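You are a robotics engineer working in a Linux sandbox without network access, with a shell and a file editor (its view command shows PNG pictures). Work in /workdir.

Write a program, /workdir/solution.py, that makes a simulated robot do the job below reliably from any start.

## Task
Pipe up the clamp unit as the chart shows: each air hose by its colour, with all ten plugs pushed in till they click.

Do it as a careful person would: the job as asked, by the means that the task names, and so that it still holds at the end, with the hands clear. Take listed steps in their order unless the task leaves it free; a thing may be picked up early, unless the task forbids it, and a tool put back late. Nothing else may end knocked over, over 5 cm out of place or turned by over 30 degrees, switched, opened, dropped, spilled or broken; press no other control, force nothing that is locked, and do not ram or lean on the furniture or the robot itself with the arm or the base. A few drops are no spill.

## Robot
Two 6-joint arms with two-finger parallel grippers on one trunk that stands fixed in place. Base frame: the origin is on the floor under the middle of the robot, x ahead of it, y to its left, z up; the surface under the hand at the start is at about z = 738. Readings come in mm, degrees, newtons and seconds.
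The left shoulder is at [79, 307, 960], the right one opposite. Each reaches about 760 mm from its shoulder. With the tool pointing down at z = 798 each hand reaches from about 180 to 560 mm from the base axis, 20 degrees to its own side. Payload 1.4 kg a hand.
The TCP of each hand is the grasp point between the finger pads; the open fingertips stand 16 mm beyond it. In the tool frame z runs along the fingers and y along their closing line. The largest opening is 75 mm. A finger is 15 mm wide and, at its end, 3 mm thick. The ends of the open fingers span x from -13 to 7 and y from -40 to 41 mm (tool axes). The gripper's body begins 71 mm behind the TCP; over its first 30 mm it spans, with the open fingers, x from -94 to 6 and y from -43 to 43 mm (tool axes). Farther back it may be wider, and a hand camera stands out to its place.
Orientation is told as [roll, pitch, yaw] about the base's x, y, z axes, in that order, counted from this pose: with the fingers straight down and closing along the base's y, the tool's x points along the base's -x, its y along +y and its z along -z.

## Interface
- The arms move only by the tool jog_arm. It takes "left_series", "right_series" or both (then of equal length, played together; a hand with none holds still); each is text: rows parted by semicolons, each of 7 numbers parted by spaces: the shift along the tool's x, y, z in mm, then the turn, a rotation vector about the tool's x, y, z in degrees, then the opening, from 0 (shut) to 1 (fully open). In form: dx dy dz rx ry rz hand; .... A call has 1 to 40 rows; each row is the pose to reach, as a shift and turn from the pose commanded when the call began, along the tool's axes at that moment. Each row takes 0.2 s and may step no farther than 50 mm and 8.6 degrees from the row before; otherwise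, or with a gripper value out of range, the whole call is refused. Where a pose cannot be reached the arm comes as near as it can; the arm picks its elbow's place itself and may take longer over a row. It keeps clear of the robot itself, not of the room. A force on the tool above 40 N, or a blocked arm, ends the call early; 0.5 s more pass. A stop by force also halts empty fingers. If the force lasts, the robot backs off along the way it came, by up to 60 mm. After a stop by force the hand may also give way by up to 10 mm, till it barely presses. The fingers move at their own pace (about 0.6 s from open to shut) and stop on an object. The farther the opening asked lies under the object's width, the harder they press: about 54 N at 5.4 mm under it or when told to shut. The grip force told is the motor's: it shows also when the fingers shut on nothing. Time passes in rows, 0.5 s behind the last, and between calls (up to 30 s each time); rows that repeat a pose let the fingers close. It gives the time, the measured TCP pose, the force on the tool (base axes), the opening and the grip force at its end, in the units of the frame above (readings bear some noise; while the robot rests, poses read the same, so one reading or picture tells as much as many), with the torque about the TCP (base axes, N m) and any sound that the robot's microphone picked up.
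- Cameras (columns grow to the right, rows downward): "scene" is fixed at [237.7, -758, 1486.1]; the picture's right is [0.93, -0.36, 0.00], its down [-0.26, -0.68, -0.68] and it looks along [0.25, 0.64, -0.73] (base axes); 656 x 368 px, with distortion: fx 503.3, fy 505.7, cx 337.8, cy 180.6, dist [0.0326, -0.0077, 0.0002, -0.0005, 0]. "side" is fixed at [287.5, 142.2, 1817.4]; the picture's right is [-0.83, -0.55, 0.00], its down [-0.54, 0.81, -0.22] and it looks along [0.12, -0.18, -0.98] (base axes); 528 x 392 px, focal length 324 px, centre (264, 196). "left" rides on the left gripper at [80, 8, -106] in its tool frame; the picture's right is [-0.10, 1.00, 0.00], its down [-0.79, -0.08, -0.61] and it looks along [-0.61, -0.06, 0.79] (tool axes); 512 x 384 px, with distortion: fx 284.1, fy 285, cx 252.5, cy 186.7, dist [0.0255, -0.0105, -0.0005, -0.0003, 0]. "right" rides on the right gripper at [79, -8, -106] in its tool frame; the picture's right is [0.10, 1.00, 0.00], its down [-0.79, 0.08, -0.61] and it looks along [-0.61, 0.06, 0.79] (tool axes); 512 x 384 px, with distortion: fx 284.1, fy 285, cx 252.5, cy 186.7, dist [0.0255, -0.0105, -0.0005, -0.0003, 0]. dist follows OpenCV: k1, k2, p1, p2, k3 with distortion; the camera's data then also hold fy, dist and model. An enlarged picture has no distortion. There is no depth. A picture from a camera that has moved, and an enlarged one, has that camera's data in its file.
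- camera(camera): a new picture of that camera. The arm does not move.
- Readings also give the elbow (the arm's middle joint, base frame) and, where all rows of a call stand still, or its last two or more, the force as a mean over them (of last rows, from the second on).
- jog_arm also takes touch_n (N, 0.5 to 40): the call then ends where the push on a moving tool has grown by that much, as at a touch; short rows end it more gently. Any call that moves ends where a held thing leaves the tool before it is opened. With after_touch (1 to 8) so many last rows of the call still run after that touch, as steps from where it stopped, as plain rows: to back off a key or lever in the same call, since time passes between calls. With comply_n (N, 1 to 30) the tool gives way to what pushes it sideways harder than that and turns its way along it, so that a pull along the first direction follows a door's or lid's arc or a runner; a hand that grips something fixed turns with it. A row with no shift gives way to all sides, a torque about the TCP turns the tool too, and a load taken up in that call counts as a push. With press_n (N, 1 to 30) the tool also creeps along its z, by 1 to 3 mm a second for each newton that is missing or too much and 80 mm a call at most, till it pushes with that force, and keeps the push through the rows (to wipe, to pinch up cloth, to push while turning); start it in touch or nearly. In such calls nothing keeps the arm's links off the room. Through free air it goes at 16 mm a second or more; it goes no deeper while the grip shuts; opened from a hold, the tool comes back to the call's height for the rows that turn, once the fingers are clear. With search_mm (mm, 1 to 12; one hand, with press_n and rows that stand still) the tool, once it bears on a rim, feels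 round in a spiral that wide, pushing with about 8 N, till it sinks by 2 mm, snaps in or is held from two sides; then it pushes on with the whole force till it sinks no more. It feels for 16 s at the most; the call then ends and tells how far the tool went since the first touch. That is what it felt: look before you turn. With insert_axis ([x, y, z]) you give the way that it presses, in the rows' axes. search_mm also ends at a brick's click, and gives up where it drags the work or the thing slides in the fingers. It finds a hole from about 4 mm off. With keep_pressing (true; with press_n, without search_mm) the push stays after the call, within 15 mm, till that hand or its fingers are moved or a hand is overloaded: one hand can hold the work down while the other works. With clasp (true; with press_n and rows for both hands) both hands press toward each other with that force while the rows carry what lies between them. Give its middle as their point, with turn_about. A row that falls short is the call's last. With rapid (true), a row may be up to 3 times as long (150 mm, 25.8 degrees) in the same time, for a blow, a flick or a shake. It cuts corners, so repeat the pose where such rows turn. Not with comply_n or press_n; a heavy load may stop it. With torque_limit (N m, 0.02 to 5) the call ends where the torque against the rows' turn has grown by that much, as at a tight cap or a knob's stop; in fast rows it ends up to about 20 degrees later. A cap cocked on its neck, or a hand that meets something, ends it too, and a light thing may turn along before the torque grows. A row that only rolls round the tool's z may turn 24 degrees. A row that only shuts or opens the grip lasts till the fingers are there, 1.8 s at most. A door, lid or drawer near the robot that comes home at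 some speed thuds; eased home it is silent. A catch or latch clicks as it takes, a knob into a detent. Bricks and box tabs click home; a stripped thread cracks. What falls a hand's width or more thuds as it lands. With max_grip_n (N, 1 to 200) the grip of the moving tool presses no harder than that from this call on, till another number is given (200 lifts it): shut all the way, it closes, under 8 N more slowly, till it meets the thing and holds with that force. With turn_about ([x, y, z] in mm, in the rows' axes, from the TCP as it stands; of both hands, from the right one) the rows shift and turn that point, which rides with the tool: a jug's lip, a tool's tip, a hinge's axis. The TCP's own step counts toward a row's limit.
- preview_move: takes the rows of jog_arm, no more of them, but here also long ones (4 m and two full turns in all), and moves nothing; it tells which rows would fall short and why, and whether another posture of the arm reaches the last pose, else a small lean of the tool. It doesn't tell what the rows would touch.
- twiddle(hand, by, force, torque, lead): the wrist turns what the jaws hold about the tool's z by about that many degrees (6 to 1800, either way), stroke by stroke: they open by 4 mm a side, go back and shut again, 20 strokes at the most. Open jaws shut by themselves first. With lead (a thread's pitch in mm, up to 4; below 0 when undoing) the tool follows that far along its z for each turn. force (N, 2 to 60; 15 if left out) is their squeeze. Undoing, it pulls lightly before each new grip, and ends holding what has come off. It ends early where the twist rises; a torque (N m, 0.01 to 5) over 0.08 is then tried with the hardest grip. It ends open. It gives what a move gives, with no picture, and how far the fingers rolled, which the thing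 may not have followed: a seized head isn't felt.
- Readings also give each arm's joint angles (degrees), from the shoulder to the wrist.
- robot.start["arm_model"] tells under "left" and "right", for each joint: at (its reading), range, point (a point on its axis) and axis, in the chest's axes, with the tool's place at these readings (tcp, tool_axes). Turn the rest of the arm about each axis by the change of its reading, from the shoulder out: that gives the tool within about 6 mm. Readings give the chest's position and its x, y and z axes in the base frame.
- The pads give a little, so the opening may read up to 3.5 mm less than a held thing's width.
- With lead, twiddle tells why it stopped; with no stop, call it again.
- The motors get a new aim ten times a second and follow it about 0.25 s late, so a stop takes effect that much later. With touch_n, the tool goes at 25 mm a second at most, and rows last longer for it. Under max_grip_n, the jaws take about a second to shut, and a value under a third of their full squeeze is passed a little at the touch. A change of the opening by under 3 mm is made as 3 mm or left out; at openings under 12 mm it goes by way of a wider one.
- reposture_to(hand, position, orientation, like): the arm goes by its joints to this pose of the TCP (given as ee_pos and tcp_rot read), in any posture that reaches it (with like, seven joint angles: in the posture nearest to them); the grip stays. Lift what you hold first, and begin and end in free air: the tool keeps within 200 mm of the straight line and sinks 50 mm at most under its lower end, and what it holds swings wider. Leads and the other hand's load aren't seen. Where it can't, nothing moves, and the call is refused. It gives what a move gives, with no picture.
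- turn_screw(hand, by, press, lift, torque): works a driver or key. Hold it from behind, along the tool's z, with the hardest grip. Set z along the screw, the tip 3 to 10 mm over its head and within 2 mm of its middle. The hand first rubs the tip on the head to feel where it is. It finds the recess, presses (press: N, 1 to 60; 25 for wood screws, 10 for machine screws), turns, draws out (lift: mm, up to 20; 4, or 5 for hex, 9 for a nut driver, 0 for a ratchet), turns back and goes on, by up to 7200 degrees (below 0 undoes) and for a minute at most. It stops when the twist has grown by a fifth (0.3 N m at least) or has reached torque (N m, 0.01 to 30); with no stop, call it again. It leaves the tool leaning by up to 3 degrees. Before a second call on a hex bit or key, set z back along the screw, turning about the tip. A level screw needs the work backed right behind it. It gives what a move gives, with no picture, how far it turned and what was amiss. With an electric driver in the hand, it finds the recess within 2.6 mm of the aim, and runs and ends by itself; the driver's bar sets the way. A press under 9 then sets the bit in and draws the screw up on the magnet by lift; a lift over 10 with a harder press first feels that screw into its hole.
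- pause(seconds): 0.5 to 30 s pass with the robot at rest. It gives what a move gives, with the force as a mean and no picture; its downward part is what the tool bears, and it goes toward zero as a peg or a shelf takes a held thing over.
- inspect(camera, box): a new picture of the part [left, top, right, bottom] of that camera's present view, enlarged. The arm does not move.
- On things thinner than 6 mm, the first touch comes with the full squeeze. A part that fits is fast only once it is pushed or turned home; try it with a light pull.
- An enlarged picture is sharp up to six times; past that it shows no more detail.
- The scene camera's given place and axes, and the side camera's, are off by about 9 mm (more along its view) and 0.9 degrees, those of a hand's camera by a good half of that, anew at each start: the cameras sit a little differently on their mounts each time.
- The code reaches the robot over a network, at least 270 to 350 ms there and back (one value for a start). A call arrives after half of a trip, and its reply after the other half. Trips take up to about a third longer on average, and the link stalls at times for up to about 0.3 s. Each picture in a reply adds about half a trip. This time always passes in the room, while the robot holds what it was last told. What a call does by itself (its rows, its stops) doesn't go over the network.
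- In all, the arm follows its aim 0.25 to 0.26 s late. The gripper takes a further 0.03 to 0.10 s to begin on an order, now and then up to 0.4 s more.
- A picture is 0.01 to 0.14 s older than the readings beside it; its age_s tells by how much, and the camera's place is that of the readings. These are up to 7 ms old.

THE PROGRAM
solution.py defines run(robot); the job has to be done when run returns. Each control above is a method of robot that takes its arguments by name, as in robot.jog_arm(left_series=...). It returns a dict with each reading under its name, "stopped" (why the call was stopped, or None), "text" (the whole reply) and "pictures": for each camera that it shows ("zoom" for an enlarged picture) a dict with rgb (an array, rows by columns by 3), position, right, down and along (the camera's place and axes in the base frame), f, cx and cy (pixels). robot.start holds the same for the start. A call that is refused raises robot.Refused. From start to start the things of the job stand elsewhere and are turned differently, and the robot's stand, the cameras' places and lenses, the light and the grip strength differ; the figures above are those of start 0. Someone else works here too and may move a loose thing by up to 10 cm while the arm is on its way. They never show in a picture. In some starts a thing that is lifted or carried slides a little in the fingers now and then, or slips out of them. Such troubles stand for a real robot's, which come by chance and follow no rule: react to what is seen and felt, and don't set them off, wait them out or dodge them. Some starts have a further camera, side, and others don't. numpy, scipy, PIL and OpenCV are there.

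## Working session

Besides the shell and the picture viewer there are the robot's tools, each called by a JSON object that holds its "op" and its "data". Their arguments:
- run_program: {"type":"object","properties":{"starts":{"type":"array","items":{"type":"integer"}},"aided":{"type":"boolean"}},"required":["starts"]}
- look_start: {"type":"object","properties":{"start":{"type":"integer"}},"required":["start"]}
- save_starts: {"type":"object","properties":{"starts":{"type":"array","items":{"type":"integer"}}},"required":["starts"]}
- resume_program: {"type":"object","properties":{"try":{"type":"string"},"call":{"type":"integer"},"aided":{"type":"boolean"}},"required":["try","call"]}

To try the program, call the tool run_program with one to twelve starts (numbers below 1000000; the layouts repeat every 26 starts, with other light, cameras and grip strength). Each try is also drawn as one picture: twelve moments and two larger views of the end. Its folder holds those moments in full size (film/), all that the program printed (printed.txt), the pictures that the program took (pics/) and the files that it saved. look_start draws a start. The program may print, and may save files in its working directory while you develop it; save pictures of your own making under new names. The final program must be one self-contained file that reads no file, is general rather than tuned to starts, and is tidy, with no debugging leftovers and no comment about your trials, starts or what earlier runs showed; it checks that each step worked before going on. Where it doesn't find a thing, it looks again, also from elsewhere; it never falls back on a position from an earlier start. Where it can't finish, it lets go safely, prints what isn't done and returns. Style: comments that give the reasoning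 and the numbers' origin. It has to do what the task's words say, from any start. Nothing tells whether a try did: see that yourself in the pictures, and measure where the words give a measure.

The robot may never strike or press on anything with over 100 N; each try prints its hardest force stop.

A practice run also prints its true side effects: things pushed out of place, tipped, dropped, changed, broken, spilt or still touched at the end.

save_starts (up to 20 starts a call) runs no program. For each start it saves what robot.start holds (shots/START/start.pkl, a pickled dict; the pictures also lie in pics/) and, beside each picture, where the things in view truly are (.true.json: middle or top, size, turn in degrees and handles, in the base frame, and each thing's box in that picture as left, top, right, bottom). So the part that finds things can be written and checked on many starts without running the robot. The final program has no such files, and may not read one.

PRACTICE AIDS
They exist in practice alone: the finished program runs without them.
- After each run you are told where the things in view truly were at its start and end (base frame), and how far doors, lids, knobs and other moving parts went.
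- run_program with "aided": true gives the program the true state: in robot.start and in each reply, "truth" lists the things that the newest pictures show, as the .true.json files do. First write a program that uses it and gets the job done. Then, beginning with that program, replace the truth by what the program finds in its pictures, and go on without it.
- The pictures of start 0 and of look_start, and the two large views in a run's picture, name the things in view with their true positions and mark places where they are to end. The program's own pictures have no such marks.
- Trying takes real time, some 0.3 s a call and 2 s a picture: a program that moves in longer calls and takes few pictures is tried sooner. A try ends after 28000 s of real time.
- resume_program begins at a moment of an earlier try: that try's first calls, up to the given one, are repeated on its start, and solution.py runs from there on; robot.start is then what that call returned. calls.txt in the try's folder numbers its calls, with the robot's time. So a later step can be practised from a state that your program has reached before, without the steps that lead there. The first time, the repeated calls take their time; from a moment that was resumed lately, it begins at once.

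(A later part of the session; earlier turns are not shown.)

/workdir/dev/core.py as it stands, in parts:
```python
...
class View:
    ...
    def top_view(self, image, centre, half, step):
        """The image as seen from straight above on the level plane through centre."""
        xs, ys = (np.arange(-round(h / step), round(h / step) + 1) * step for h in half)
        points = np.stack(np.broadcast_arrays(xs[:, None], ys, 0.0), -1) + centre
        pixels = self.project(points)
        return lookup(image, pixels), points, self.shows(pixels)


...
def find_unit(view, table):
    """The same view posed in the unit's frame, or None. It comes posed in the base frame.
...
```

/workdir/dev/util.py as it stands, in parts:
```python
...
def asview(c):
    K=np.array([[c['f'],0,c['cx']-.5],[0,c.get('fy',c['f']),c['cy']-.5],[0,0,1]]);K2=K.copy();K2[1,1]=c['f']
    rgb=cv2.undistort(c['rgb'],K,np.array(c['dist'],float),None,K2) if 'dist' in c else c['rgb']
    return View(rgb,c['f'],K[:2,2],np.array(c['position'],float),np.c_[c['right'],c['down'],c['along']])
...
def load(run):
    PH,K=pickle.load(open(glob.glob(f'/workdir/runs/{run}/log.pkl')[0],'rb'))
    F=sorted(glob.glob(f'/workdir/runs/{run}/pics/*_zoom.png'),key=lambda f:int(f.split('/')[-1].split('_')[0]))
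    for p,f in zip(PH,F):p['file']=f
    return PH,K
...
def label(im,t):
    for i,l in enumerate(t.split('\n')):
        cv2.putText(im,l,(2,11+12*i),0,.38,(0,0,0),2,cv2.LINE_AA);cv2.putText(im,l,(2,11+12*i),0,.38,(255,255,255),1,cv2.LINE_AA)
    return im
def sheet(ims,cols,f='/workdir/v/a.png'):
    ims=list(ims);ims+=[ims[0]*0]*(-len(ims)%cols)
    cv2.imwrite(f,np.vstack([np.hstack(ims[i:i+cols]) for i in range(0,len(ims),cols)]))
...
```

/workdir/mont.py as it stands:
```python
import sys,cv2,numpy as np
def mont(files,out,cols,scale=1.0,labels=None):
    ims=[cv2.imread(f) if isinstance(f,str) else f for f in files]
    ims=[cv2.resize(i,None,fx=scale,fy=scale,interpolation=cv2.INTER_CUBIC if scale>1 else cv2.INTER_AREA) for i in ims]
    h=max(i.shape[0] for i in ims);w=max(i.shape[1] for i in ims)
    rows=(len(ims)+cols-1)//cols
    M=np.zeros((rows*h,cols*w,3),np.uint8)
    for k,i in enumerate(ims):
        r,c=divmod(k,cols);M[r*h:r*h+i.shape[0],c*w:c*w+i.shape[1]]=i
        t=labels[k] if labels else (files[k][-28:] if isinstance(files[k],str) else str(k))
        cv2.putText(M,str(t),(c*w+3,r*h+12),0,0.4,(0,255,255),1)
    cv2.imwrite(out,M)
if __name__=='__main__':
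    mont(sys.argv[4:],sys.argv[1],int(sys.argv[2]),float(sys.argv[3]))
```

```bash
cd /workdir; cat src/d_plug.py; cat dev/harness.py dev/sol_full.py dev/util.py dev/ed.py build.py
```

```text
# ---------------------------------------------------------------------------
# Plugs in pictures. A plug's frame has its origin in the middle of the hexagon,
# where the fingers take it, z towards the hose and x through one of the corners.
# ---------------------------------------------------------------------------
TIP, COLLAR, BODY, SHOULDER_OF_PLUG, NECK, HOSE_END = -25.0, -12.0, -5.0, 14.0, 16.0, 22.0
CORNER_RADIUS, FLAT_RADIUS, NIPPLE_RADIUS, HOSE_RADIUS, HOSE_LENGTH = 9.0, 7.8, 3.75, 3.0, 280.0
# Hue, its tolerance and the least saturation. The table has brass's hue, but a saturation under 0.5.
PAINTS = {"red": (2, 20, 0.40), "brass": (42, 24, 0.50), "yellow": (46, 17, 0.55),
          "green": (120, 35, 0.28), "blue": (221, 24, 0.22)}


class Plug:
    def __init__(self, colour, p, R, score=0.0):
        self.colour, self.p, self.R, self.score = colour, p, R, score

    @property
    def axis(self):
        return self.R[:, 2]

    def at(self, z):
        return self.p + np.multiply.outer(z, self.axis)

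    def into(self, p, R):
        """The same plug told in the frame with this origin and these axes."""
        return Plug(self.colour, (self.p - p) @ R, R.T @ self.R, self.score)

    def out_of(self, p, R):
        return Plug(self.colour, p + R @ self.p, R @ self.R, self.score)


def frame_round(axis, towards):
    """Axes with the given z, and x as near to the other direction as can be."""
    z = unit(axis)
    y = unit(np.cross(z, towards))
    return np.stack([np.cross(y, z), y, np.broadcast_to(z, y.shape)], -1)


def tint(view, colour):
    """For each pixel, from 0 to 1, how far it has this colour."""
    if colour not in view.tints:
        hue, saturation, value = cv2.split(cv2.cvtColor(blur(view.rgb, 0.6), cv2.COLOR_RGB2HSV))
        chroma = saturation * value
        if colour == "black":                               # mid grey where it mirrors a lamp
            share = np.clip((130 - value) / 65, 0, 1) * np.clip((30 - chroma) / 12, 0, 1)
        else:
            middle, tolerance, least = PAINTS[colour]
            glare = (value > 235) & (abs(hue - 55) < 8)     # brass then turns pale lemon
            share = (np.clip((tolerance - abs((hue - middle + 180) % 360 - 180)) / 8, 0, 1)
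                     * np.clip((chroma / (value + 5) + 0.3 * glare - least) / 0.11, 0, 1))
        view.tints[colour] = cv2.morphologyEx(share.astype(np.float32), cv2.MORPH_CLOSE, disc(1))
    return view.tints[colour]


def colour_match(view, colour, distance):
    """A function that tells, from 0 to 1, how well plugs at p with these axes fit the picture's colours."""
    sigma = max(0.5, 0.6 * view.f / distance)
    own, brass = tint(view, colour), tint(view, "brass")
    layers = blur(np.dstack([own, brass]), sigma)
    # Each patch: heights, offsets across, the radius it lies on, then weights for own colour and brass.
    patches = [((-3.5, 0.5, 4.5, 8.5, 12.5), (-6.8, -3, 3, 6.8), 8.3, (0.40, 0)),
               ((-10.7, -8.5, -6.3), (-6.8, -3, 0, 3, 6.8), 8.3, (0, 0.40)),
               ((18, 22, 26, 30), (-1.5, 1.5), 0, (0.20, 0)),
               ((-3, 2, 7, 12), (-10.5, 10.5), 0, (-0.15, 0)),
               ((19, 23), (-7.5, 7.5), 0, (-0.15, 0)),
               ((-11, -8.5, -6), (-10.5, 10.5), 0, (0, -0.15)),
               ((-16,), (-7.5, 7.5), 0, (-0.05, -0.10)),
               ((-19, -23), (-2, 2), 0, (-0.05, -0.20))]
    samples = np.array([(z, across, np.sqrt(max(radius ** 2 - across ** 2, 0)), *np.divide(weights, len(zs) * len(ys)))
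                        for zs, ys, radius, weights in patches for z in zs for across in ys])

    def match(p, axis):
        points = p[..., None, :] + samples[:, 2::-1] @ np.swapaxes(frame_round(axis, view.p - p), -1, -2)
        pixels = view.project(points)
        return np.einsum("...ij,ij,...i->...", lookup(layers, pixels), samples[:, 3:], view.shows(pixels))

    return match


def rough_fit(view, colour, places, axes, scatter, prior):
    """The best colour match near these guesses, by scattering new ones ever more closely round the best."""
    rng = np.random.default_rng(0)
    match = colour_match(view, colour, norm(places[0] - view.p))
    sight = unit(places[0] - view.p)
    places, axes = places[:, None], axes[:, None]
    for size, kept in ((1, 40), (0.7, 16), (0.5, 8), (0.35, 4), (0.25, 3), (0.15, 2), (0.1, 1), (0.06, 1)):
        noise = rng.normal(size=(len(axes), max(12, 400 // len(axes)), 7)) * size
        noise[:, 0] = 0
        places = places + scatter * noise[..., :3] + 2 * scatter * noise[..., 3:4] * sight
        axes = unit(axes + 0.25 * noise[..., 4:])
        score = match(places, axes) - 0.03 * np.log1p((prior(places, axes) ** 2).sum(-1))
        rows = np.argsort(-score.max(1))[:kept]
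        best = rows, score[rows].argmax(1)
        places, axes = places[best][:, None], axes[best][:, None]
    p, axis = places[0, 0], axes[0, 0]
    return Plug(colour, p, frame_round(axis, view.p - p), match(p, axis))


def hexagon_edges(eye, radius, lengthwise, rings):
    """Points on those edges of a hexagonal prism that the eye sees, each with the edge's direction."""
    angles = np.radians(np.arange(7) * 60)
    corners = radius * np.c_[np.cos(angles), np.sin(angles), np.zeros(7)]
    middles = (corners[:-1] + corners[1:]) / 2
    facing = np.sum(unit(middles) * unit(eye - middles), 1)
    edges = []
    for k in range(6):
        if max(facing[k], facing[k - 1]) > 0:
            edges += [(corners[k] + z * UP, UP) for z in lengthwise]
        if facing[k] > 0.15:
            side = corners[k + 1] - corners[k]
            edges += [(corners[k] + share * side + z * UP, unit(side)) for z in rings for share in (0.2, 0.4, 0.6, 0.8)]
    return edges


def round_edges(eye, profile):
    """The same for the two outlines of a turned part, given as heights and radii."""
    out, edges = unit(eye * [1, 1, 0]), []
    for z, radius in profile:
        cosine = min(radius / norm(eye[:2]), 1)
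        edges += [(radius * (cosine * out + side * np.sqrt(1 - cosine ** 2) * np.cross(UP, out)) + z * UP, UP)
                  for side in (-1, 1)]
    return edges


def plug_edges(eye):
    lengthwise = np.r_[np.linspace(COLLAR + 1, BODY - 1, 5), np.linspace(BODY + 1.5, SHOULDER_OF_PLUG - 1.5, 7)]
    return (hexagon_edges(eye, CORNER_RADIUS, lengthwise, (COLLAR, BODY, SHOULDER_OF_PLUG))
            + round_edges(eye, [(z, NIPPLE_RADIUS) for z in (-22.3, -21, -19.7, -14.3, -13.2)])
            + round_edges(eye, [(18, 4.53), (19.5, 4.33), (21, 4.13)]))


def find_edges(view, points, directions, reach):
    """The clearest edge across each point, within reach mm: its pixel, its normal and its contrast."""
    pixels = view.project(points)
    along = unit(view.project(points + 0.1 * directions) - pixels)
    normal = along[:, ::-1] * [1, -1]
    scale = view.f / norm(points[0] - view.p)
    count = int(np.ceil(reach * scale)) + 2
    steps = np.arange(-count - 1, count + 2)
    places = (pixels[:, None, None] + steps[:, None, None] * normal[:, None, None]
              + np.linspace(-0.5, 0.5, 5)[:, None] * scale * along[:, None, None])
    profile = lookup(view.smooth, places).mean(2)
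    slope = norm(profile[:, 2:] - profile[:, :-2])
    inner = slope[:, 1:-1]
    peaks = (inner >= slope[:, :-2]) & (inner >= slope[:, 2:])
    k = (peaks * np.sqrt(inner) * np.exp(-(steps[2:-2] / count) ** 2)).argmax(1)
    before, peak, after = (slope[np.arange(len(k)), k + i] for i in range(3))
    offset = steps[2:-2][k] + np.clip(vertex(before, peak, after), -1, 1)
    contrast = peak * peaks.any(1) * view.shows(pixels, count)
    return pixels + offset[:, None] * normal, normal, contrast


def edge_fit(view, p, R, edges, prior, reaches):
    """Move a model onto the picture's edges. Gives its pose and the share of its edges that were found."""
    probes = np.vstack([np.zeros(6), 0.01 * np.eye(6)])
    probe_turns = turn(probes[:, 3:])
    for reach in reaches:
        points, directions = np.transpose(edges((view.p - p) @ R), (1, 0, 2))
        pixels, normal, contrast = find_edges(view, p + points @ R.T, directions @ R.T, reach)
        trust = np.clip((contrast - 2) / 8, 0, 1)           # the grain alone makes edges of 2 grey levels
        tolerance = max(0.5, 0.25 * reach * view.f / norm(p - view.p))
        for widen in (3, 1.5, 1, 1):
            ps, Rs = p + probes[:, :3], probe_turns @ R
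            misses = np.sum((view.project(ps[:, None] + points @ Rs.transpose(0, 2, 1)) - pixels) * normal, -1)
            weight = np.sqrt(trust) / (1 + (misses[0] / (widen * tolerance)) ** 2)
            residuals = np.c_[misses * weight / (2 * tolerance), prior(ps, Rs[..., 2]), probes / 5]
            step = np.linalg.lstsq((residuals[1:] - residuals[0]).T / 0.01, -residuals[0], rcond=None)[0]
            p, R = p + step[:3], turn(step[3:]) @ R
    return p, R, np.mean(trust / (1 + (misses[0] / tolerance) ** 2))


def fine_fit(view, plug, prior):
    """Refine a rough pose on the hexagon's edges. Colour tells little about the roll, the lean
    towards the camera and the distance, so these are varied until the edges fit well."""
    rng = np.random.default_rng(0)
    match = colour_match(view, plug.colour, norm(plug.p - view.p))

    def attempt(start, roll=0, lean=0, slide=0, nearer=0, reaches=(2, 1.2, 0.7)):
        sight = unit(view.p - start.p)
        R = turn(lean * unit(np.cross(start.axis, sight))) @ start.R @ turn([0, 0, roll])
        p, R, found = edge_fit(view, start.at(slide) + nearer * sight, R, plug_edges, prior, reaches)
        odd = 0.01 * np.log1p((prior(p, R[:, 2]) ** 2).sum())
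        return Plug(plug.colour, p, R, 0.6 * found + 0.4 * match(p, R[:, 2]) - odd)

    fits = [attempt(plug, roll) for roll in range(0, 60, 10)]
    for _ in range(4):
        best = max(fits, key=lambda fit: fit.score)
        if best.score > 0.84:
            break
        fits += [attempt(start, *rng.normal(size=4) * [20, 14, 1.5, 5]) for start in [best] * 6 + [plug] * 3]
    return attempt(max(fits, key=lambda fit: fit.score), reaches=(0.7, 0.5, 0.4))


def resting(p, axis):
    """Prior of a loose plug: it mostly rests on the table or leans on the chart, and never tip upwards."""
    rise = axis[..., 2]
    flank = FLAT_RADIUS * np.sqrt(np.maximum(1 - rise ** 2, 0))
    lowest = p[..., 2] + np.minimum.reduce([TIP * rise - flank / 3, COLLAR * rise - flank, NECK * rise - flank])
    on_table = lowest / np.where(lowest > 0, 5, 1.5)
    on_chart = 3 + abs((p - [CHART_FOOT, 0, 0]) @ CHART_NORMAL) / 10
    return np.stack([np.minimum(on_table, on_chart), np.minimum(rise, 0) / 0.3], -1)


def all_directions(count):
    """Unit vectors spread evenly from straight up to a little under the level."""
    height = np.linspace(0.99, -0.25, count)
    angle = np.arange(count) * np.pi * (3 - np.sqrt(5))
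    return np.c_[np.sqrt(1 - height ** 2) * np.cos(angle), np.sqrt(1 - height ** 2) * np.sin(angle), height]


def spot_plugs(view, colour, count):
    """Rough poses of what looks most like plugs of this colour: brass next to a thick blob of it."""
    def depth_inside(mask):
        return cv2.distanceTransform(mask.astype(np.uint8), cv2.DIST_L2, 5).clip(0, 1e3) * mm

    pixels = np.dstack(np.indices(view.rgb.shape[:2])[::-1])
    rays = view.ray(pixels)
    distance = (view.p[2] - 12) / np.maximum(-rays[..., 2], 0.05)
    mm = distance / view.f
    blob = depth_inside(tint(view, colour) > 0.5)
    if colour == "yellow":                          # collar and body run together
        merit, offset = np.minimum(blob, 12) / 2 - 2, 0
    else:
        merit, offset = np.minimum(depth_inside(tint(view, "brass") > 0.4), 4) - 1, (COLLAR + BODY) / 2
        merit -= 0.4 * np.maximum(depth_inside(blob < 4.5) - 10, 0) + 0.05 * depth_inside(blob < 6).clip(0, 20) - 0.5
    merit *= np.all(abs((view.p + distance[..., None] * rays)[..., :2] - [250, 0]) < [380, 600], -1)
    for name in PORTS:                              # the ports' nuts are of brass as well
        nut = port_top(name) - 10 * UP
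        merit[norm(pixels - view.project(nut)) * norm(nut - view.p) < 13 * view.f] = 0
    axes = all_directions(160)
    raised = np.maximum(0, np.arange(len(axes)) % 7 - 4) * 45.0
    plugs = []
    for _ in range(count):
        peak = np.unravel_index(merit.argmax(), merit.shape)
        if merit[peak] <= 0:
            break
        merit[norm(pixels - pixels[peak]) * mm[peak] < 14] = 0
        places = view.p + np.outer(distance[peak] - raised, rays[peak]) - offset * axes
        plugs.append(rough_fit(view, colour, places, axes, 2.5, resting))
    return sorted(plugs, key=lambda plug: -plug.score)


def refit(view, plug, prior):
    """Find again a plug that should be within a few millimetres of the given pose."""
    rough = rough_fit(view, plug.colour, np.tile(plug.p, (30, 1)), np.tile(plug.axis, (30, 1)), 2.5, prior)
    rough.R = frame_round(rough.axis, plug.R[:, 0])
    return fine_fit(view, rough, prior)


def port_edges(eye):
    """A port: a bevelled steel sleeve on a brass nut. The origin is the middle of its top."""
    edges = round_edges(eye, [(z, 9.8) for z in np.linspace(-7.3, -1.7, 8)])
    facing = np.arctan2(eye[1], eye[0])
    rims = [(9.0, 0, 0), (9.8, -8.05, 0)] + [(9.0, 0, np.pi)] * int(unit(eye)[2] > 0.03)
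    for radius, z, side in rims:
        for angle in facing + side + np.linspace(-1.15, 1.15, 8):
            out = np.array([np.cos(angle), np.sin(angle), 0])
            edges.append((radius * out + z * UP, np.cross(UP, out)))
    return edges + hexagon_edges(eye, 10.8, np.linspace(-12.4, -9.2, 3), ())


def find_port(view, expected):
    """The middle of a port's top, which calibration puts within some 2 mm of its place, and how well it fits."""
    def prior(p, axis):
        return np.concatenate([(p - expected) / 1.5, axis[..., :2] / 0.01], -1)

    across = unit(np.cross(UP, view.p - expected))
    fits = [edge_fit(view, expected + aside * across + up * UP, np.eye(3), port_edges, prior, (1.5, 0.7))
            for aside, up in zip(*grid((0, -2.5, 2.5), (0, -2.5, 2.5)))]
    p, R, _ = max(fits, key=lambda fit: fit[2] - 0.003 * norm(fit[0] - expected) ** 2)
    return edge_fit(view, p, R, port_edges, prior, (0.5, 0.4))[::2]


"""Wraps the robot: logs calls, pictures and truth for offline work."""
import pickle,time,traceback,sys,numpy as np,copy,cv2
import core
from core import *
from dog import dog
np.set_printoptions(precision=1,suppress=True,linewidth=200)
PH=[];CALLS=[];STATE={'t':0,'n':0,'truth':None,'tag':'','job':None}
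LOG=open('trace.txt','w',buffering=1)
def log(*a):print('%3d %5.0f'%(STATE['n'],STATE['t']),*a,file=LOG)
def both(*a):log('##',*a)
core.print=both
class Wrap:
    def __init__(s,r):s.r=r;s.start=r.start;s.Refused=r.Refused
    def __getattr__(s,n):
        f=getattr(s.r,n)
        def g(**k):
            if time.time()>STATE['end']:raise KeyboardInterrupt('time is up')
            STATE['n']+=1
            try:o=f(**k)
            except s.r.Refused as e:both('  !REFUSED',n,str(e)[:200]);raise
            STATE['t']=o.get('time_s',STATE['t'])
            STATE['last']=o
            if o.get('pictures'):STATE['truth']=o.get('truth')
            x={a:b for a,b in o.items() if (a in('stopped','heard') or 'out of reach' in a) and b}
            if x:(log if x=={'heard':'snap'} else both)('  !call %d %s'%(STATE['n'],n),str(x)[:260])
            return o
        return g
def caller():
    f=sys._getframe(2);n=[]
    while f and len(n)<3:
        if f.f_code.co_filename.endswith('core.py') and f.f_code.co_name!='photo':n.append(f.f_code.co_name)
        f=f.f_back
    return '<'.join(n)
def hook(obj,name):
    def deco(g):
        f=getattr(obj,name)
        setattr(obj,name,lambda *a,**k:g(f,*a,**k))
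    return deco
@hook(core.Camera,'photo')
def _(f,cam,*a,**k):
    v=f(cam,*a,**k);d=dict(view=View(None,v.f,v.centre,v.p,v.R),side=cam.name,truth=STATE['truth'],call=STATE['n'],t=STATE['t'],tag=STATE['tag'] or caller(),fits=[])
    for arm in STATE['job'].arms:
        if arm.side==cam.name:d.update(q=arm.q.copy(),cmd=arm.command.copy(),tool=arm.pose(),x=arm.model.x.copy(),width=arm.width,force=arm.force)
    PH.append(d);return v
@hook(core.Job,'__init__')
def _(f,job,*a):STATE['job']=job;f(job,*a)
@hook(core,'fine_fit')
def _(f,view,plug,*a,**k):
    o=f(view,plug,*a,**k);PH[-1]['fits'].append(('plug',view.p,view.R,o.p.copy(),o.R.copy(),o.score,o.colour));return o
@hook(core,'find_port')
def _(f,view,e,*a):
    o=f(view,e,*a);PH[-1]['fits'].append(('port',view.p,view.R,o[0],np.eye(3),o[1],''));STATE['found']=o[1];return o
def tilt(p):return 'p%s tilt %.0f az %.0f s%.2f'%(p.p,angle_between(p.axis,UP),np.degrees(np.arctan2(-p.axis[1],-p.axis[0])),p.score)
@hook(core.Job,'check_hold')
def _(f,job,arm,*a):
    o=f(job,arm,*a);h=o[0];log('   hold #%d'%(len(PH)-1),(h.at(GRIP_HEIGHT)-GRIP_POINT)@frame_round(h.axis,-UP),'slant %.1f y %.1f s%.2f w%.1f'%(np.degrees(np.arctan2(-h.axis[0],-h.axis[2])),np.degrees(h.axis[1]),h.score,arm.width));return o
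@hook(core.Job,'sight_port')
def _(f,job,arm,held,port,*a):
    o=f(job,arm,held,port,*a);h,m=o[:2];p,R=arm.pose();w=h.out_of(p,R);m=m+w.at(TIP);B=frame_round(UP,R[:,2])
    log('   port',(m-port_top(port))@B,'f%.2f TIP'%STATE['found'],(w.at(TIP)-m)@B,'lean',np.degrees(w.axis@B)[:2],'F',arm.force@arm.model.axes@B);return o
@hook(core.Job,'look_closely')
def _(f,job,arm,plug,*a):
    o=f(job,arm,plug,*a);log('   look #%d'%(len(PH)-1),tilt(plug),'in tool',(lambda h:(h.at(GRIP_HEIGHT)-GRIP_POINT)@frame_round(h.axis,-UP))(plug.into(*arm.pose())));return o
@hook(core.Arm,'play')
def _(f,arm,c,*a,**k):
    o=f(arm,c,*a,**k);CALLS.append(dict(n=STATE['n'],side=arm.side,cmd=np.array(c),q=arm.q.copy(),F=arm.force,tag=caller()))
    return o
@hook(core.Job,'press')
def _(f,job,arm,held,force):
    o=f(job,arm,held,force);w=held.out_of(*arm.pose());log('   press %.0f'%force,o,'F',arm.force,'tip z %.1f lean %.1f'%(w.at(TIP)[2]-PORT_TOP,angle_between(w.axis,UP)));return o
@hook(core.Job,'take')
def _(f,job,*a):
    snap(job,'take');return f(job,*a)
@hook(core.Arm,'creep')
def _(f,arm,t,*a,**k):
    q=arm.q+t;o=f(arm,t,*a,**k);log('   creep',t,'err',arm.pose()[0]-arm.model.tool(q)[0]);return o
@hook(core.Arm,'move')
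def _(f,arm,w,*a,**k):
    o=f(arm,w,*a,**k);log('   move',caller(),len(w),arm.side[0],arm.q.round(),arm.pose()[0].round(),'err',arm.pose()[0]-arm.model.tool(w[-1])[0]);return o
@hook(core.Job,'survey')
def _(f,job,cs,*a,**k):
    f(job,cs,*a,**k)
    for c in cs:log(' survey',c,[tilt(p) for p in job.loose[c]])
@hook(core.Job,'choose')
def _(f,job,*a):
    snap(job,'choose');STATE.setdefault('jobs',[]).append(freeze(job));g=f(job,*a);g and log(' choose cost %.0f short %.1f op %.0f'%(g.cost,getattr(g,'short',-1),getattr(g,'opening',0)),g.q.reshape(-1,6)[:2][-1].round(),g.place.round());return g
@hook(core.Job,'carry')
def _(f,job,*a):
    o=f(job,*a);snap(job,'carried');return o
def snap(job,tag):
    if job.watchers and STATE.get('film',1):STATE['tag']='film '+tag;job.watchers[0].photo(np.array([110,0,60.]),480);STATE['tag']=''
def freeze(job):
    d={k:copy.deepcopy(v) for k,v in job.__dict__.items() if k not in('robot','arms','watchers','workers','setbacks')};d['setbacks']=[]
    d['n']=STATE['n'];d['armstate']=[(a.side,a.q.copy(),a in getattr(job,'workers',[])) for a in job.arms];return d
def guard(robot,f,sec):
    dog(sec+150);STATE['end']=time.time()+sec;t0=time.process_time();t1=time.time();keep={}
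    try:f(Wrap(robot),keep)
    except BaseException:both(traceback.format_exc()[-900:] if time.time()<STATE['end'] else 'TIME UP');print(traceback.format_exc()[-80:].strip())
    job=STATE['job']
    for a in job.arms:
        keep[a.side]=a.model;a.model.sightings=[(s[0],None,*s[2:4]) for s in a.model.sightings]
    keep['jobs']=STATE.get('jobs',[])+[freeze(job)];keep['calls']=CALLS
    for p in PH:p['view'].rgb=None
    pickle.dump((PH,keep),open('log.pkl','wb'))
    print('seated %d sim %.0f cpu %.0f real %.0f pics %d'%(len(job.seated),STATE['t'],time.process_time()-t0,time.time()-t1,len(PH)))

def revive(robot,run,call):
    ph,K=pickle.load(open('/workdir/runs/%s/log.pkl'%run,'rb'))
    STATE['n']=call;job=core.Job(robot)
    d=[j for j in K['jobs'] if j['n']<=call+1][-1]
    job.__dict__.update({k:v for k,v in d.items() if k not in('sounds','n','armstate')})
    for a in job.arms:
        a.model=K[a.side]
        if a.width<20:a.opening=0
    job.workers=[a for a,x in zip(job.arms,d['armstate']) if x[2]]
    for name in('scene','side'):
        v=[p['view'] for p in ph if p['side']==name and 'pose_watchers' not in p['tag']]
        if v:c=core.Camera(robot,name);c.p,c.R=v[-1].p,v[-1].R;job.watchers.append(c)
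    return job
import sys;sys.path.insert(0,'/workdir/dev')
import harness,core
def run(robot):harness.guard(robot,lambda r,k:core.run(r),2700)
from core import *
import pickle,sys,json,glob,time
sys.path.insert(0,'/workdir')
from mont import mont
np.set_printoptions(precision=1,suppress=True,linewidth=200)
def asview(c):
    K=np.array([[c['f'],0,c['cx']-.5],[0,c.get('fy',c['f']),c['cy']-.5],[0,0,1]]);K2=K.copy();K2[1,1]=c['f']
    rgb=cv2.undistort(c['rgb'],K,np.array(c['dist'],float),None,K2) if 'dist' in c else c['rgb']
    return View(rgb,c['f'],K[:2,2],np.array(c['position'],float),np.c_[c['right'],c['down'],c['along']])
def bgr(v):return v.rgb[:,:,::-1].copy()
def line(im,v,a,b,col=(0,255,255),s=1):
    P=np.linspace(a,b,20);P=P[((P-v.p)@v.R[:,2])>30]
    if len(P)>1:cv2.polylines(im,[np.round(((v.project(P)+.5)*s-.5)*8).astype(np.int32)],False,col,1,cv2.LINE_AA,3)
def box(im,v,lo,hi,col=(0,255,255),s=1):
    C=np.array(list(itertools.product(*zip(lo,hi))),float)
    for a,b in itertools.combinations(C,2):
        if (a!=b).sum()==1:line(im,v,a,b,col,s)
def load(run):
    PH,K=pickle.load(open(glob.glob(f'/workdir/runs/{run}/log.pkl')[0],'rb'))
    F=sorted(glob.glob(f'/workdir/runs/{run}/pics/*_zoom.png'),key=lambda f:int(f.split('/')[-1].split('_')[0]))
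    for p,f in zip(PH,F):p['file']=f
    return PH,K
def runs(pat):return [p.split('/')[-1] for p in sorted(glob.glob('/workdir/runs/'+pat))]
def reposed(ph,keep):return ph['view'].moved(*keep[ph['side']].camera(ph['q']))
def draw(im,v,p,R,edges=None,col=(255,0,255),s=1):
    P=np.transpose((edges or plug_edges)((v.p-p)@R),(1,0,2))[0]
    for u in v.project(p+P@R.T):cv2.circle(im,tuple(np.round(((u+.5)*s-.5)*8).astype(int).tolist()),8,col,-1,cv2.LINE_AA,3)
def crop(im,v,p,half=32,out=200):
    u=v.project(p);h=half*v.f/norm(p-v.p);k=out/2/h
    return cv2.warpAffine(im,np.array([[k,0,out/2-k*u[0]],[0,k,out/2-k*u[1]]]),(out,out),flags=cv2.INTER_LINEAR)
def label(im,t):
    for i,l in enumerate(t.split('\n')):
        cv2.putText(im,l,(2,11+12*i),0,.38,(0,0,0),2,cv2.LINE_AA);cv2.putText(im,l,(2,11+12*i),0,.38,(255,255,255),1,cv2.LINE_AA)
    return im
def sheet(ims,cols,f='/workdir/v/a.png'):
    ims=list(ims);ims+=[ims[0]*0]*(-len(ims)%cols)
    cv2.imwrite(f,np.vstack([np.hstack(ims[i:i+cols]) for i in range(0,len(ims),cols)]))
def plot(series,xr,yr,size=(300,220),title=''):
    im=np.full((size[1],size[0],3),255,np.uint8)
    T=lambda x,y:np.round(np.c_[(np.asarray(x)-xr[0])/(xr[1]-xr[0])*size[0],(yr[1]-np.asarray(y))/(yr[1]-yr[0])*size[1]]).astype(np.int32)
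    for r,ax in((xr,0),(yr,1)):
        st=10**np.floor(np.log10((r[1]-r[0])/2))
        for g in np.arange(np.ceil(r[0]/st),r[1]/st)*st:cv2.polylines(im,[T(*([[g,g],yr] if ax==0 else [xr,[g,g]]))],False,(120,)*3 if abs(g)<1e-9 else (220,)*3)
    for x,y,c,l in series:
        if l:cv2.polylines(im,[T(x,y)],False,c,1,cv2.LINE_AA)
        else:[cv2.circle(im,tuple(u.tolist()),2,c,-1) for u in T(x,y)]
    cv2.rectangle(im,(0,0),size,(0,0,0));cv2.putText(im,title,(3,12),0,.4,(0,0,0));return im
class Fake:
    leads=LEADS;lead=Arm.lead
    def __init__(s,side,model,q=PARKED):s.side=side;s.sign=1 if side=='right' else -1;s.model=model;s.q=q;s.opening=s.width=32
def thaw(K,i):
    job=Job.__new__(Job);d=K['jobs'][i];job.__dict__.update(d)
    job.arms=[Fake(s,K[s],q) for s,q,w in d['armstate']];job.workers=[a for a,x in zip(job.arms,d['armstate']) if x[2]];return job
def pic(run,ph):
    v=ph['view'];v.tints={};v.rgb=cv2.imread(ph['file'])[:,:,::-1].copy();return v
def shown(run,PH,i,s=1,fits=True):
    ph=PH[i];v=pic(run,ph);im=cv2.resize(bgr(v),None,fx=s,fy=s,interpolation=cv2.INTER_AREA if s<1 else cv2.INTER_CUBIC);t='%s #%d c%d %s'%(run[9:],i,ph['call'],ph['tag'][:22])
    for kind,vp,vR,p,R,sc,c in ph['fits']:
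        if fits:draw(im,v.moved(vp,vR),p,R,port_edges if kind=='port' else None,s=s)
        t+='\n%s %.2f'%(c or kind,sc)
    return label(im,t)
import os
if os.path.exists('/workdir/v/a.png'):os.remove('/workdir/v/a.png')
import copy
_K=None
def fakejob(x,y,z,yaw):
    global _K
    if _K is None:_K=load('019_start0')[1]
    job=Job.__new__(Job);job.arms=[Fake(s,copy.copy(_K[s])) for s in('left','right')];job.workers=job.arms
    for a in job.arms:a.model.use(np.r_[np.array([x,y,z-(x-350)*.0175])-a.model.MIDDLE,0,0,yaw,np.zeros(12)])
    job.loose={c:[] for c in CHART};job.seated=set();job.curves={};job.setbacks=[];return job
import re,glob
def path(k):return glob.glob('/workdir/src/%s_*.py'%k)[0]
def sub(k,a,b):
    f=path(k);s=open(f).read();assert s.count(a)==1,(f,a,s.count(a));open(f,'w').write(s.replace(a,b))
def fun(k,name,new):
    f=path(k);L=open(f).read().split('\n')
    I=[i for i,l in enumerate(L) if re.match(r' *(def|class) %s\b'%name,l)];assert len(I)==1,(name,I)
    i=I[0];ind=len(L[i])-len(L[i].lstrip());j=i+1
    while j<len(L) and (not L[j].strip() or len(L[j])-len(L[j].lstrip())>ind):j+=1
    k=j
    while not L[k-1].strip():k-=1
    L[i:(k if new.strip() else j)]=new.strip('\n').rstrip().split('\n') if new.strip() else []
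    open(f,'w').write('\n'.join(L))
import glob
open('/workdir/dev/core.py','w').write(''.join(open(f).read() for f in sorted(glob.glob('/workdir/src/?_*.py'))).rstrip()+'\n')
```

```bash
cd /workdir; cat src/c_view.py | head -90; ls shots | tr '\n' ' '; ls runs | sed 's/_start.*//' | sort | uniq -c | tr '\n' ' '; cat dev/films.py dev/sum.py
```

```text
# ---------------------------------------------------------------------------
# Pictures, and finding the unit in them.
# ---------------------------------------------------------------------------
class View:
    """An undistorted picture with its camera: place p and axes R (right, down, along)."""

    def __init__(self, rgb, f, centre, p, R):
        self.rgb, self.f, self.centre, self.p, self.R = rgb, f, np.asarray(centre, float), p, R
        self.tints = {}

    def smooth(self):
        return blur(self.rgb, 0.7)

    def moved(self, p, R):
        return View(self.rgb, self.f, self.centre, p, R)

    def project(self, points):
        local = (points - self.p) @ self.R
        return self.centre + self.f * local[..., :2] / np.maximum(local[..., 2:], 1.0)

    def ray(self, pixel):
        offset = (np.asarray(pixel, float) - self.centre) / self.f
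        return unit(offset @ self.R[:, :2].T + self.R[:, 2])

    def shows(self, pixel, margin=0):
        size = np.array(self.rgb.shape[1::-1]) - 1
        return np.all((pixel >= margin) & (pixel <= size - margin), -1)

    def top_view(self, image, centre, half, step):
        """The image as seen from straight above on the level plane through centre."""
        xs, ys = (np.arange(-round(h / step), round(h / step) + 1) * step for h in half)
        points = np.stack(np.broadcast_arrays(xs[:, None], ys, 0.0), -1) + centre
        pixels = self.project(points)
        return lookup(image, pixels), points, self.shows(pixels)


class Camera:
    """Takes enlarged pictures, which come without distortion. As made, it is posed in the base frame."""

    def __init__(self, robot, name):
        picture = robot.start["pictures"].get(name) or robot.camera(camera=name)["pictures"][name]
        self.robot, self.name = robot, name
        self.size = np.array(picture["rgb"].shape[1::-1], float)
        self.f, self.centre = picture["f"], [picture["cx"], picture["cy"]]
        self.p = np.array(picture["position"], float)
        self.R = turn(turn_vector(np.column_stack([picture["right"], picture["down"], picture["along"]])))

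    def photo(self, target=None, span=None):
        """The whole picture, or the part that shows span mm round the target."""
        box = np.r_[0, 0, self.size]
        if target is not None:
            depth = max((target - self.p) @ self.R[:, 2], 50)
            size = self.size * np.clip(span * self.f / depth / self.size[1], 1 / 6, 1)
            middle = View(None, self.f, self.centre, self.p, self.R).project(target)
            corner = np.clip(middle - size / 2, 0, self.size - size)
            box = np.r_[corner, corner + size]
        picture = self.robot.inspect(camera=self.name, box=[int(round(b)) for b in box])["pictures"]["zoom"]
        return View(np.ascontiguousarray(picture["rgb"]), picture["f"],
                    [picture["cx"] - 0.5, picture["cy"] - 0.5], self.p, self.R)


def lookup(image, pixels):
    """Bilinear samples of an image at an array of pixel places of any shape."""
    flat = pixels.reshape(-1, 2).astype(np.float32)
    padded = np.resize(flat, (len(flat) // 256 + 1, 256, 2))    # remap wants a small 2D map
    values = cv2.remap(image, padded, None, cv2.INTER_LINEAR, borderMode=cv2.BORDER_REPLICATE)
    return values.reshape(-1, *image.shape[2:])[:len(flat)].reshape(pixels.shape[:-1] + image.shape[2:])


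def blur(image, sigma):
    return cv2.GaussianBlur(image.astype(np.float32), (0, 0), sigma)


def disc(radius):
    size = 2 * max(1, int(round(radius))) + 1
    return cv2.getStructuringElement(cv2.MORPH_ELLIPSE, (size, size))


def find_marks(view, reach):
    """Labels and port holes within reach mm of where the view expects them: points, pixels."""
    step = 0.5
    grey = view.rgb.min(2).astype(np.float32)
    marks = [(np.array(c, float), np.array(h, float), False) for c, h in LABELS]
    marks += [(port_top(name), np.full(2, HOLE_RADIUS), True) for name in PORTS]
    points, pixels = [], []
    for centre, half, is_hole in marks:
        sight = view.p - centre
        if unit(sight)[2] < 0.4 or not view.shows(view.project(centre + np.outer([1, -1], [*half, 0])), 6).all():
            continue
0 1 10 100 101 102 103 104 105 106 107 108 109 11 110 111 112 113 114 115 116 117 118 119 12 13 14 15 16 17 18 19 2 20 21 22 23 24 25 3 4 5 6 7 8 9       1 003       1 004       1 005       1 006       1 007       2 008       1 009       1 010       1 011       1 012       1 013       1 014       1 015       1 016       8 017       3 019       2 020       1 021       1 022       1 023       1 024       1 025       1 026       1 027       3 028       1 029      12 030 from util import *
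# films.py NNN W start:call[:tagprefix] ...  -> first picture at/after that call with the tag
ims=[];W=int(sys.argv[2])
for a in sys.argv[3:]:
    s,cs,*t=a.split(':');run='%s_start%s'%(sys.argv[1],s);PH,K=load(run)
    for c in cs.split(','):
        i=next(i for i,p in enumerate(PH) if p['call']>=int(c) and p['tag'].startswith(t[0] if t else 'film'))
        ims.append(shown(run,PH,i,W/cv2.imread(PH[i]['file']).shape[1]))
h=max(i.shape[0] for i in ims)
sheet([cv2.copyMakeBorder(i,0,h-i.shape[0],0,0,0) for i in ims],min(len(ims),1560//W))
import sys,glob,re
for d in sorted(glob.glob('/workdir/runs/'+sys.argv[1]),key=lambda d:int(d.split('start')[1])):
    o=[]
    for l in open(d+'/trace.txt'):
        if "'snap'" in l and '##' not in l:o.append('OK')
        if '##' not in l:continue
        n=l.split()[0];t=l.split('##')[1].strip()
        for a,b in((r'taking the (\w+) hose to port (.*) with the (\w).*',r'| %s \1>\2:\3'%n),(r'drawing the (\w+) hose nearer with the (\w).*',r'| %s rake \1:\2'%n),(r'the \w+ plug |the ',''),(r"!call (\d+) jog_arm \{'stopped': 'stopped in row \d+ \(\w+ hand\): (.{22}).*",r'STOP\1(\2)'),(r"!call (\d+) \w+ \{'heard': '(.*)'\}",r'\2@\1'),('CLAMP ','C'),('FEED ','F')):t=re.sub(a,b,t)
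        o.append(t[:60])
    print(d.split('/')[-1],' '.join(o),'\n')
```

```bash
cd /workdir/dev; cat > tops.py <<'E'
from util import *
ims=[]
for s in sys.argv[1:]:
    st=pickle.load(open(f'/workdir/shots/{s}/start.pkl','rb'))
    w=asview(st['pictures']['scene']);v=find_unit(w,738)
    im,P,ok=v.top_view(v.rgb,np.array([200,0,5.]),(240,420),1.65)
    im=np.ascontiguousarray(im[::-1,::-1,::-1])
    ax=w.R@v.R.T;o=w.p-ax@v.p
    ims.append(label(im,'%s x%.0f y%.0f yaw%.0f'%(s,o[0],o[1],np.degrees(np.arctan2(ax[1,0],ax[0,0])))))
sheet(ims,3)
E
python3 tops.py 0 1 2 3 4 5 6 7 8 9 10 11 && cp ../v/a.png ../v/b.png; python3 tops.py 12 13 14 15 16 17 18 19 20 21 22 23 24 25 
```

```text
Traceback (most recent call last):
  File "/workdir/dev/tops.py", line 6, in <module>
    im,P,ok=v.top_view(v.rgb,np.array([200,0,5.]),(240,420),1.65)
            ^^^^^^^^^^
AttributeError: 'NoneType' object has no attribute 'top_view'
```

View /workdir/v/b.png

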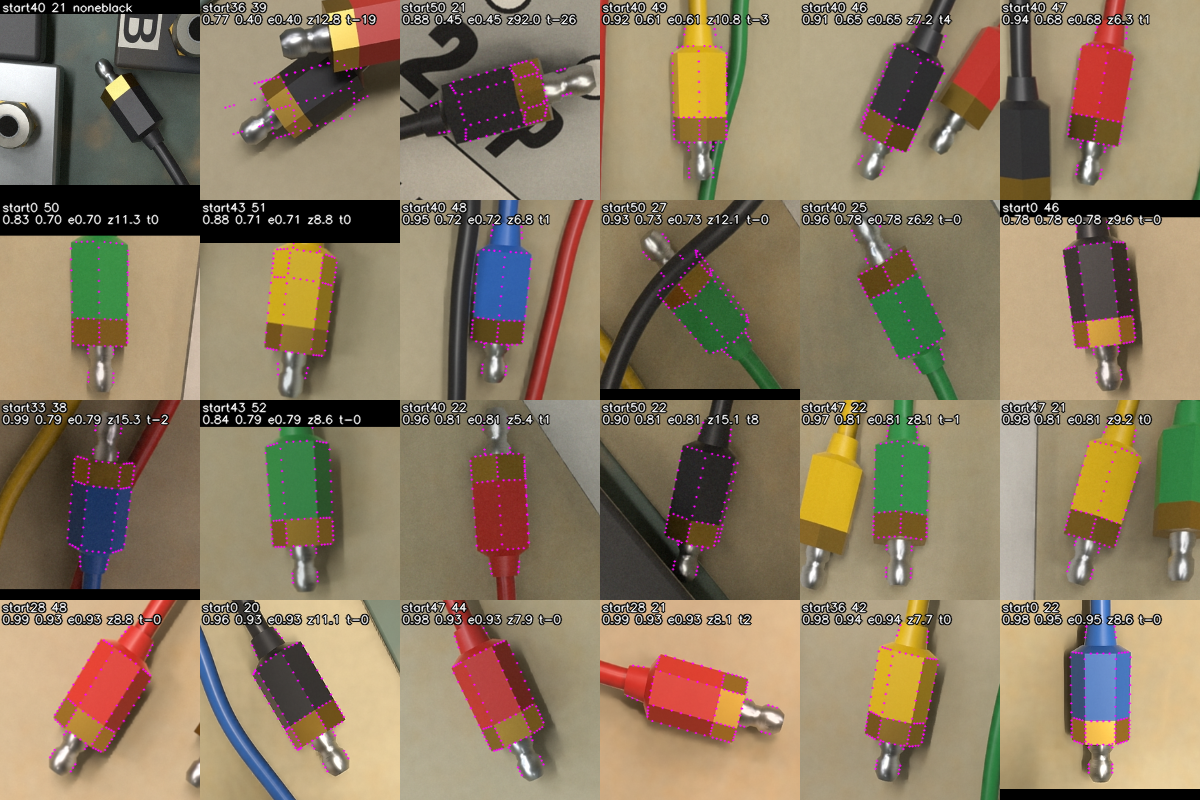

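View /workdir/v/a.png

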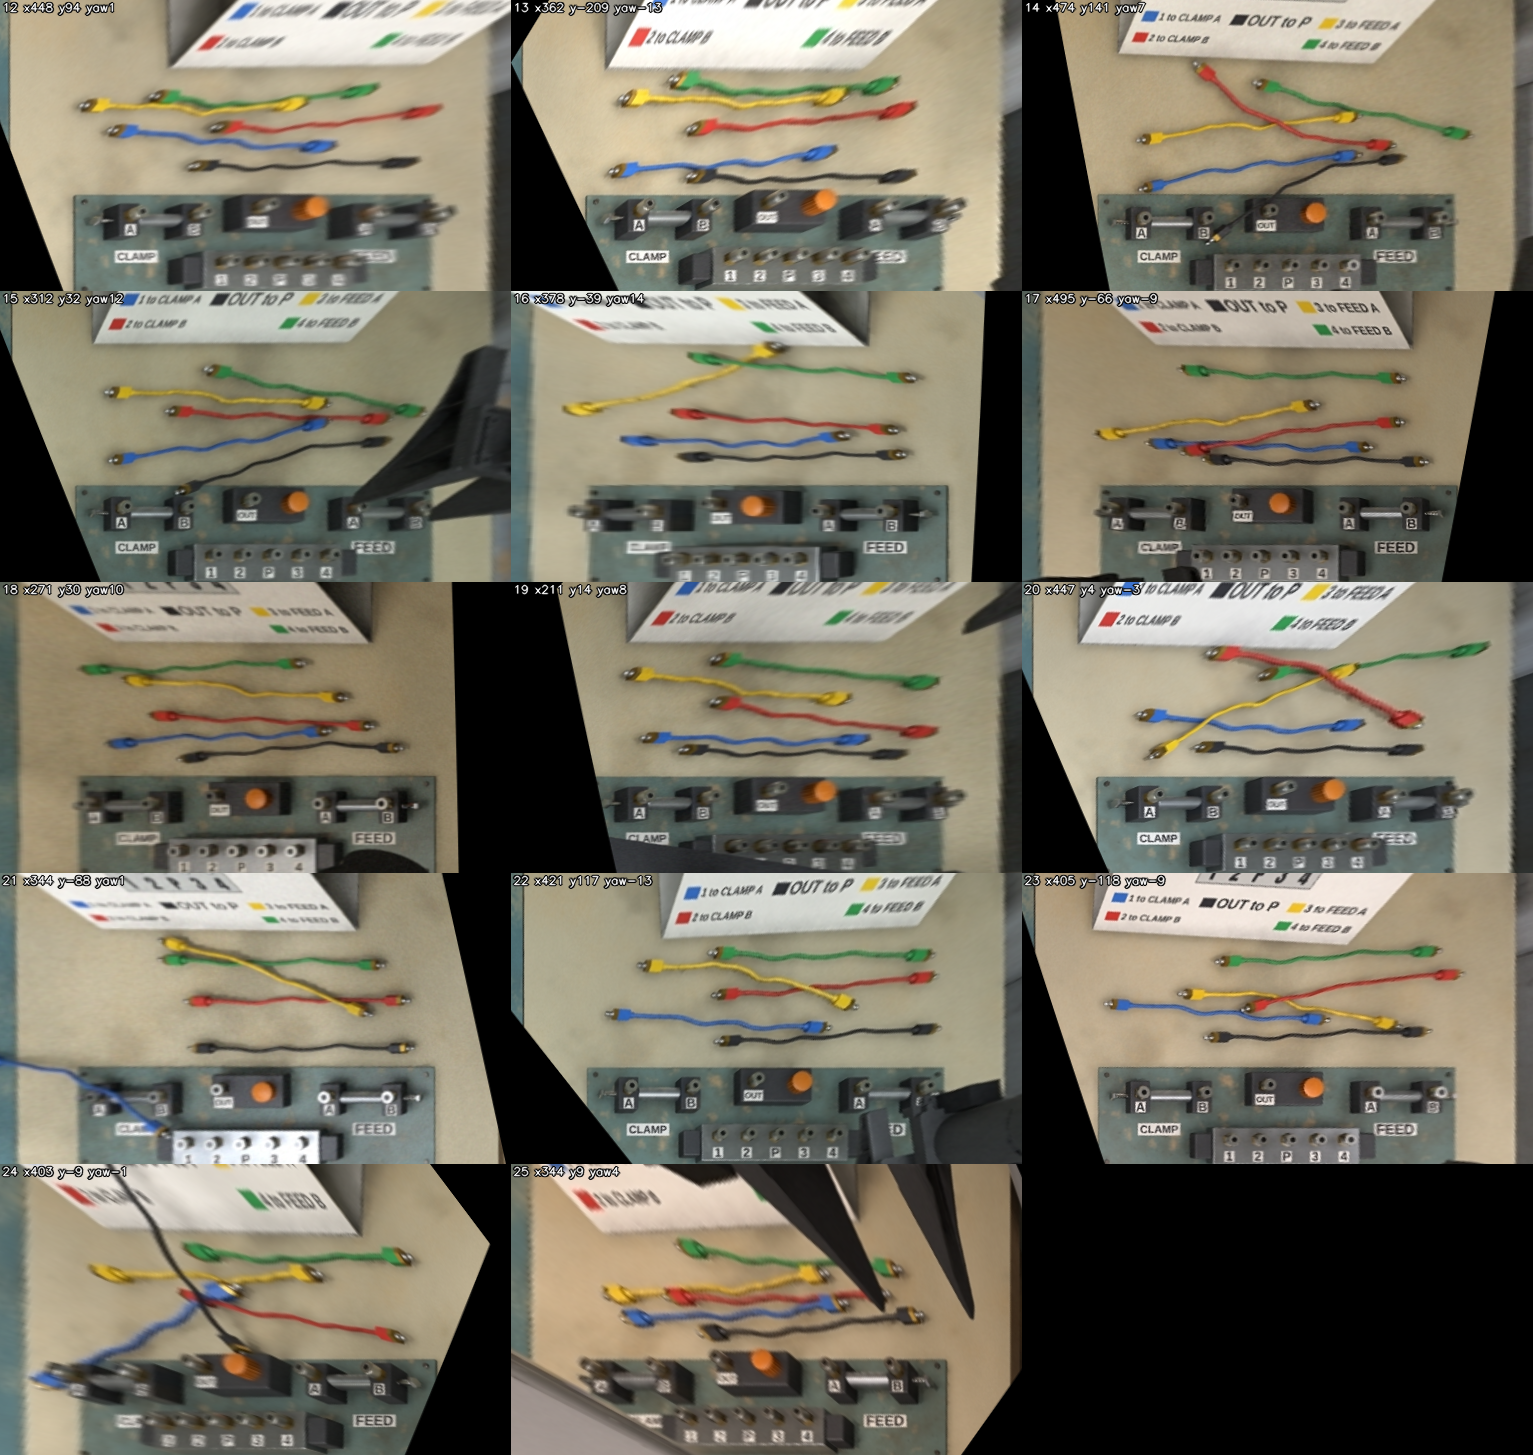

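```bash
cd /workdir/dev; sed -i "s/    im,P,ok=v.top_view/    if v is None:print('no',s);continue\n    im,P,ok=v.top_view/" tops.py; python3 tops.py 0 1 2 3 4 5 6 7 8 9 10 11 106 111 112 102
```

```text
no 8
no 9
no 10
no 11
no 106
no 102
```

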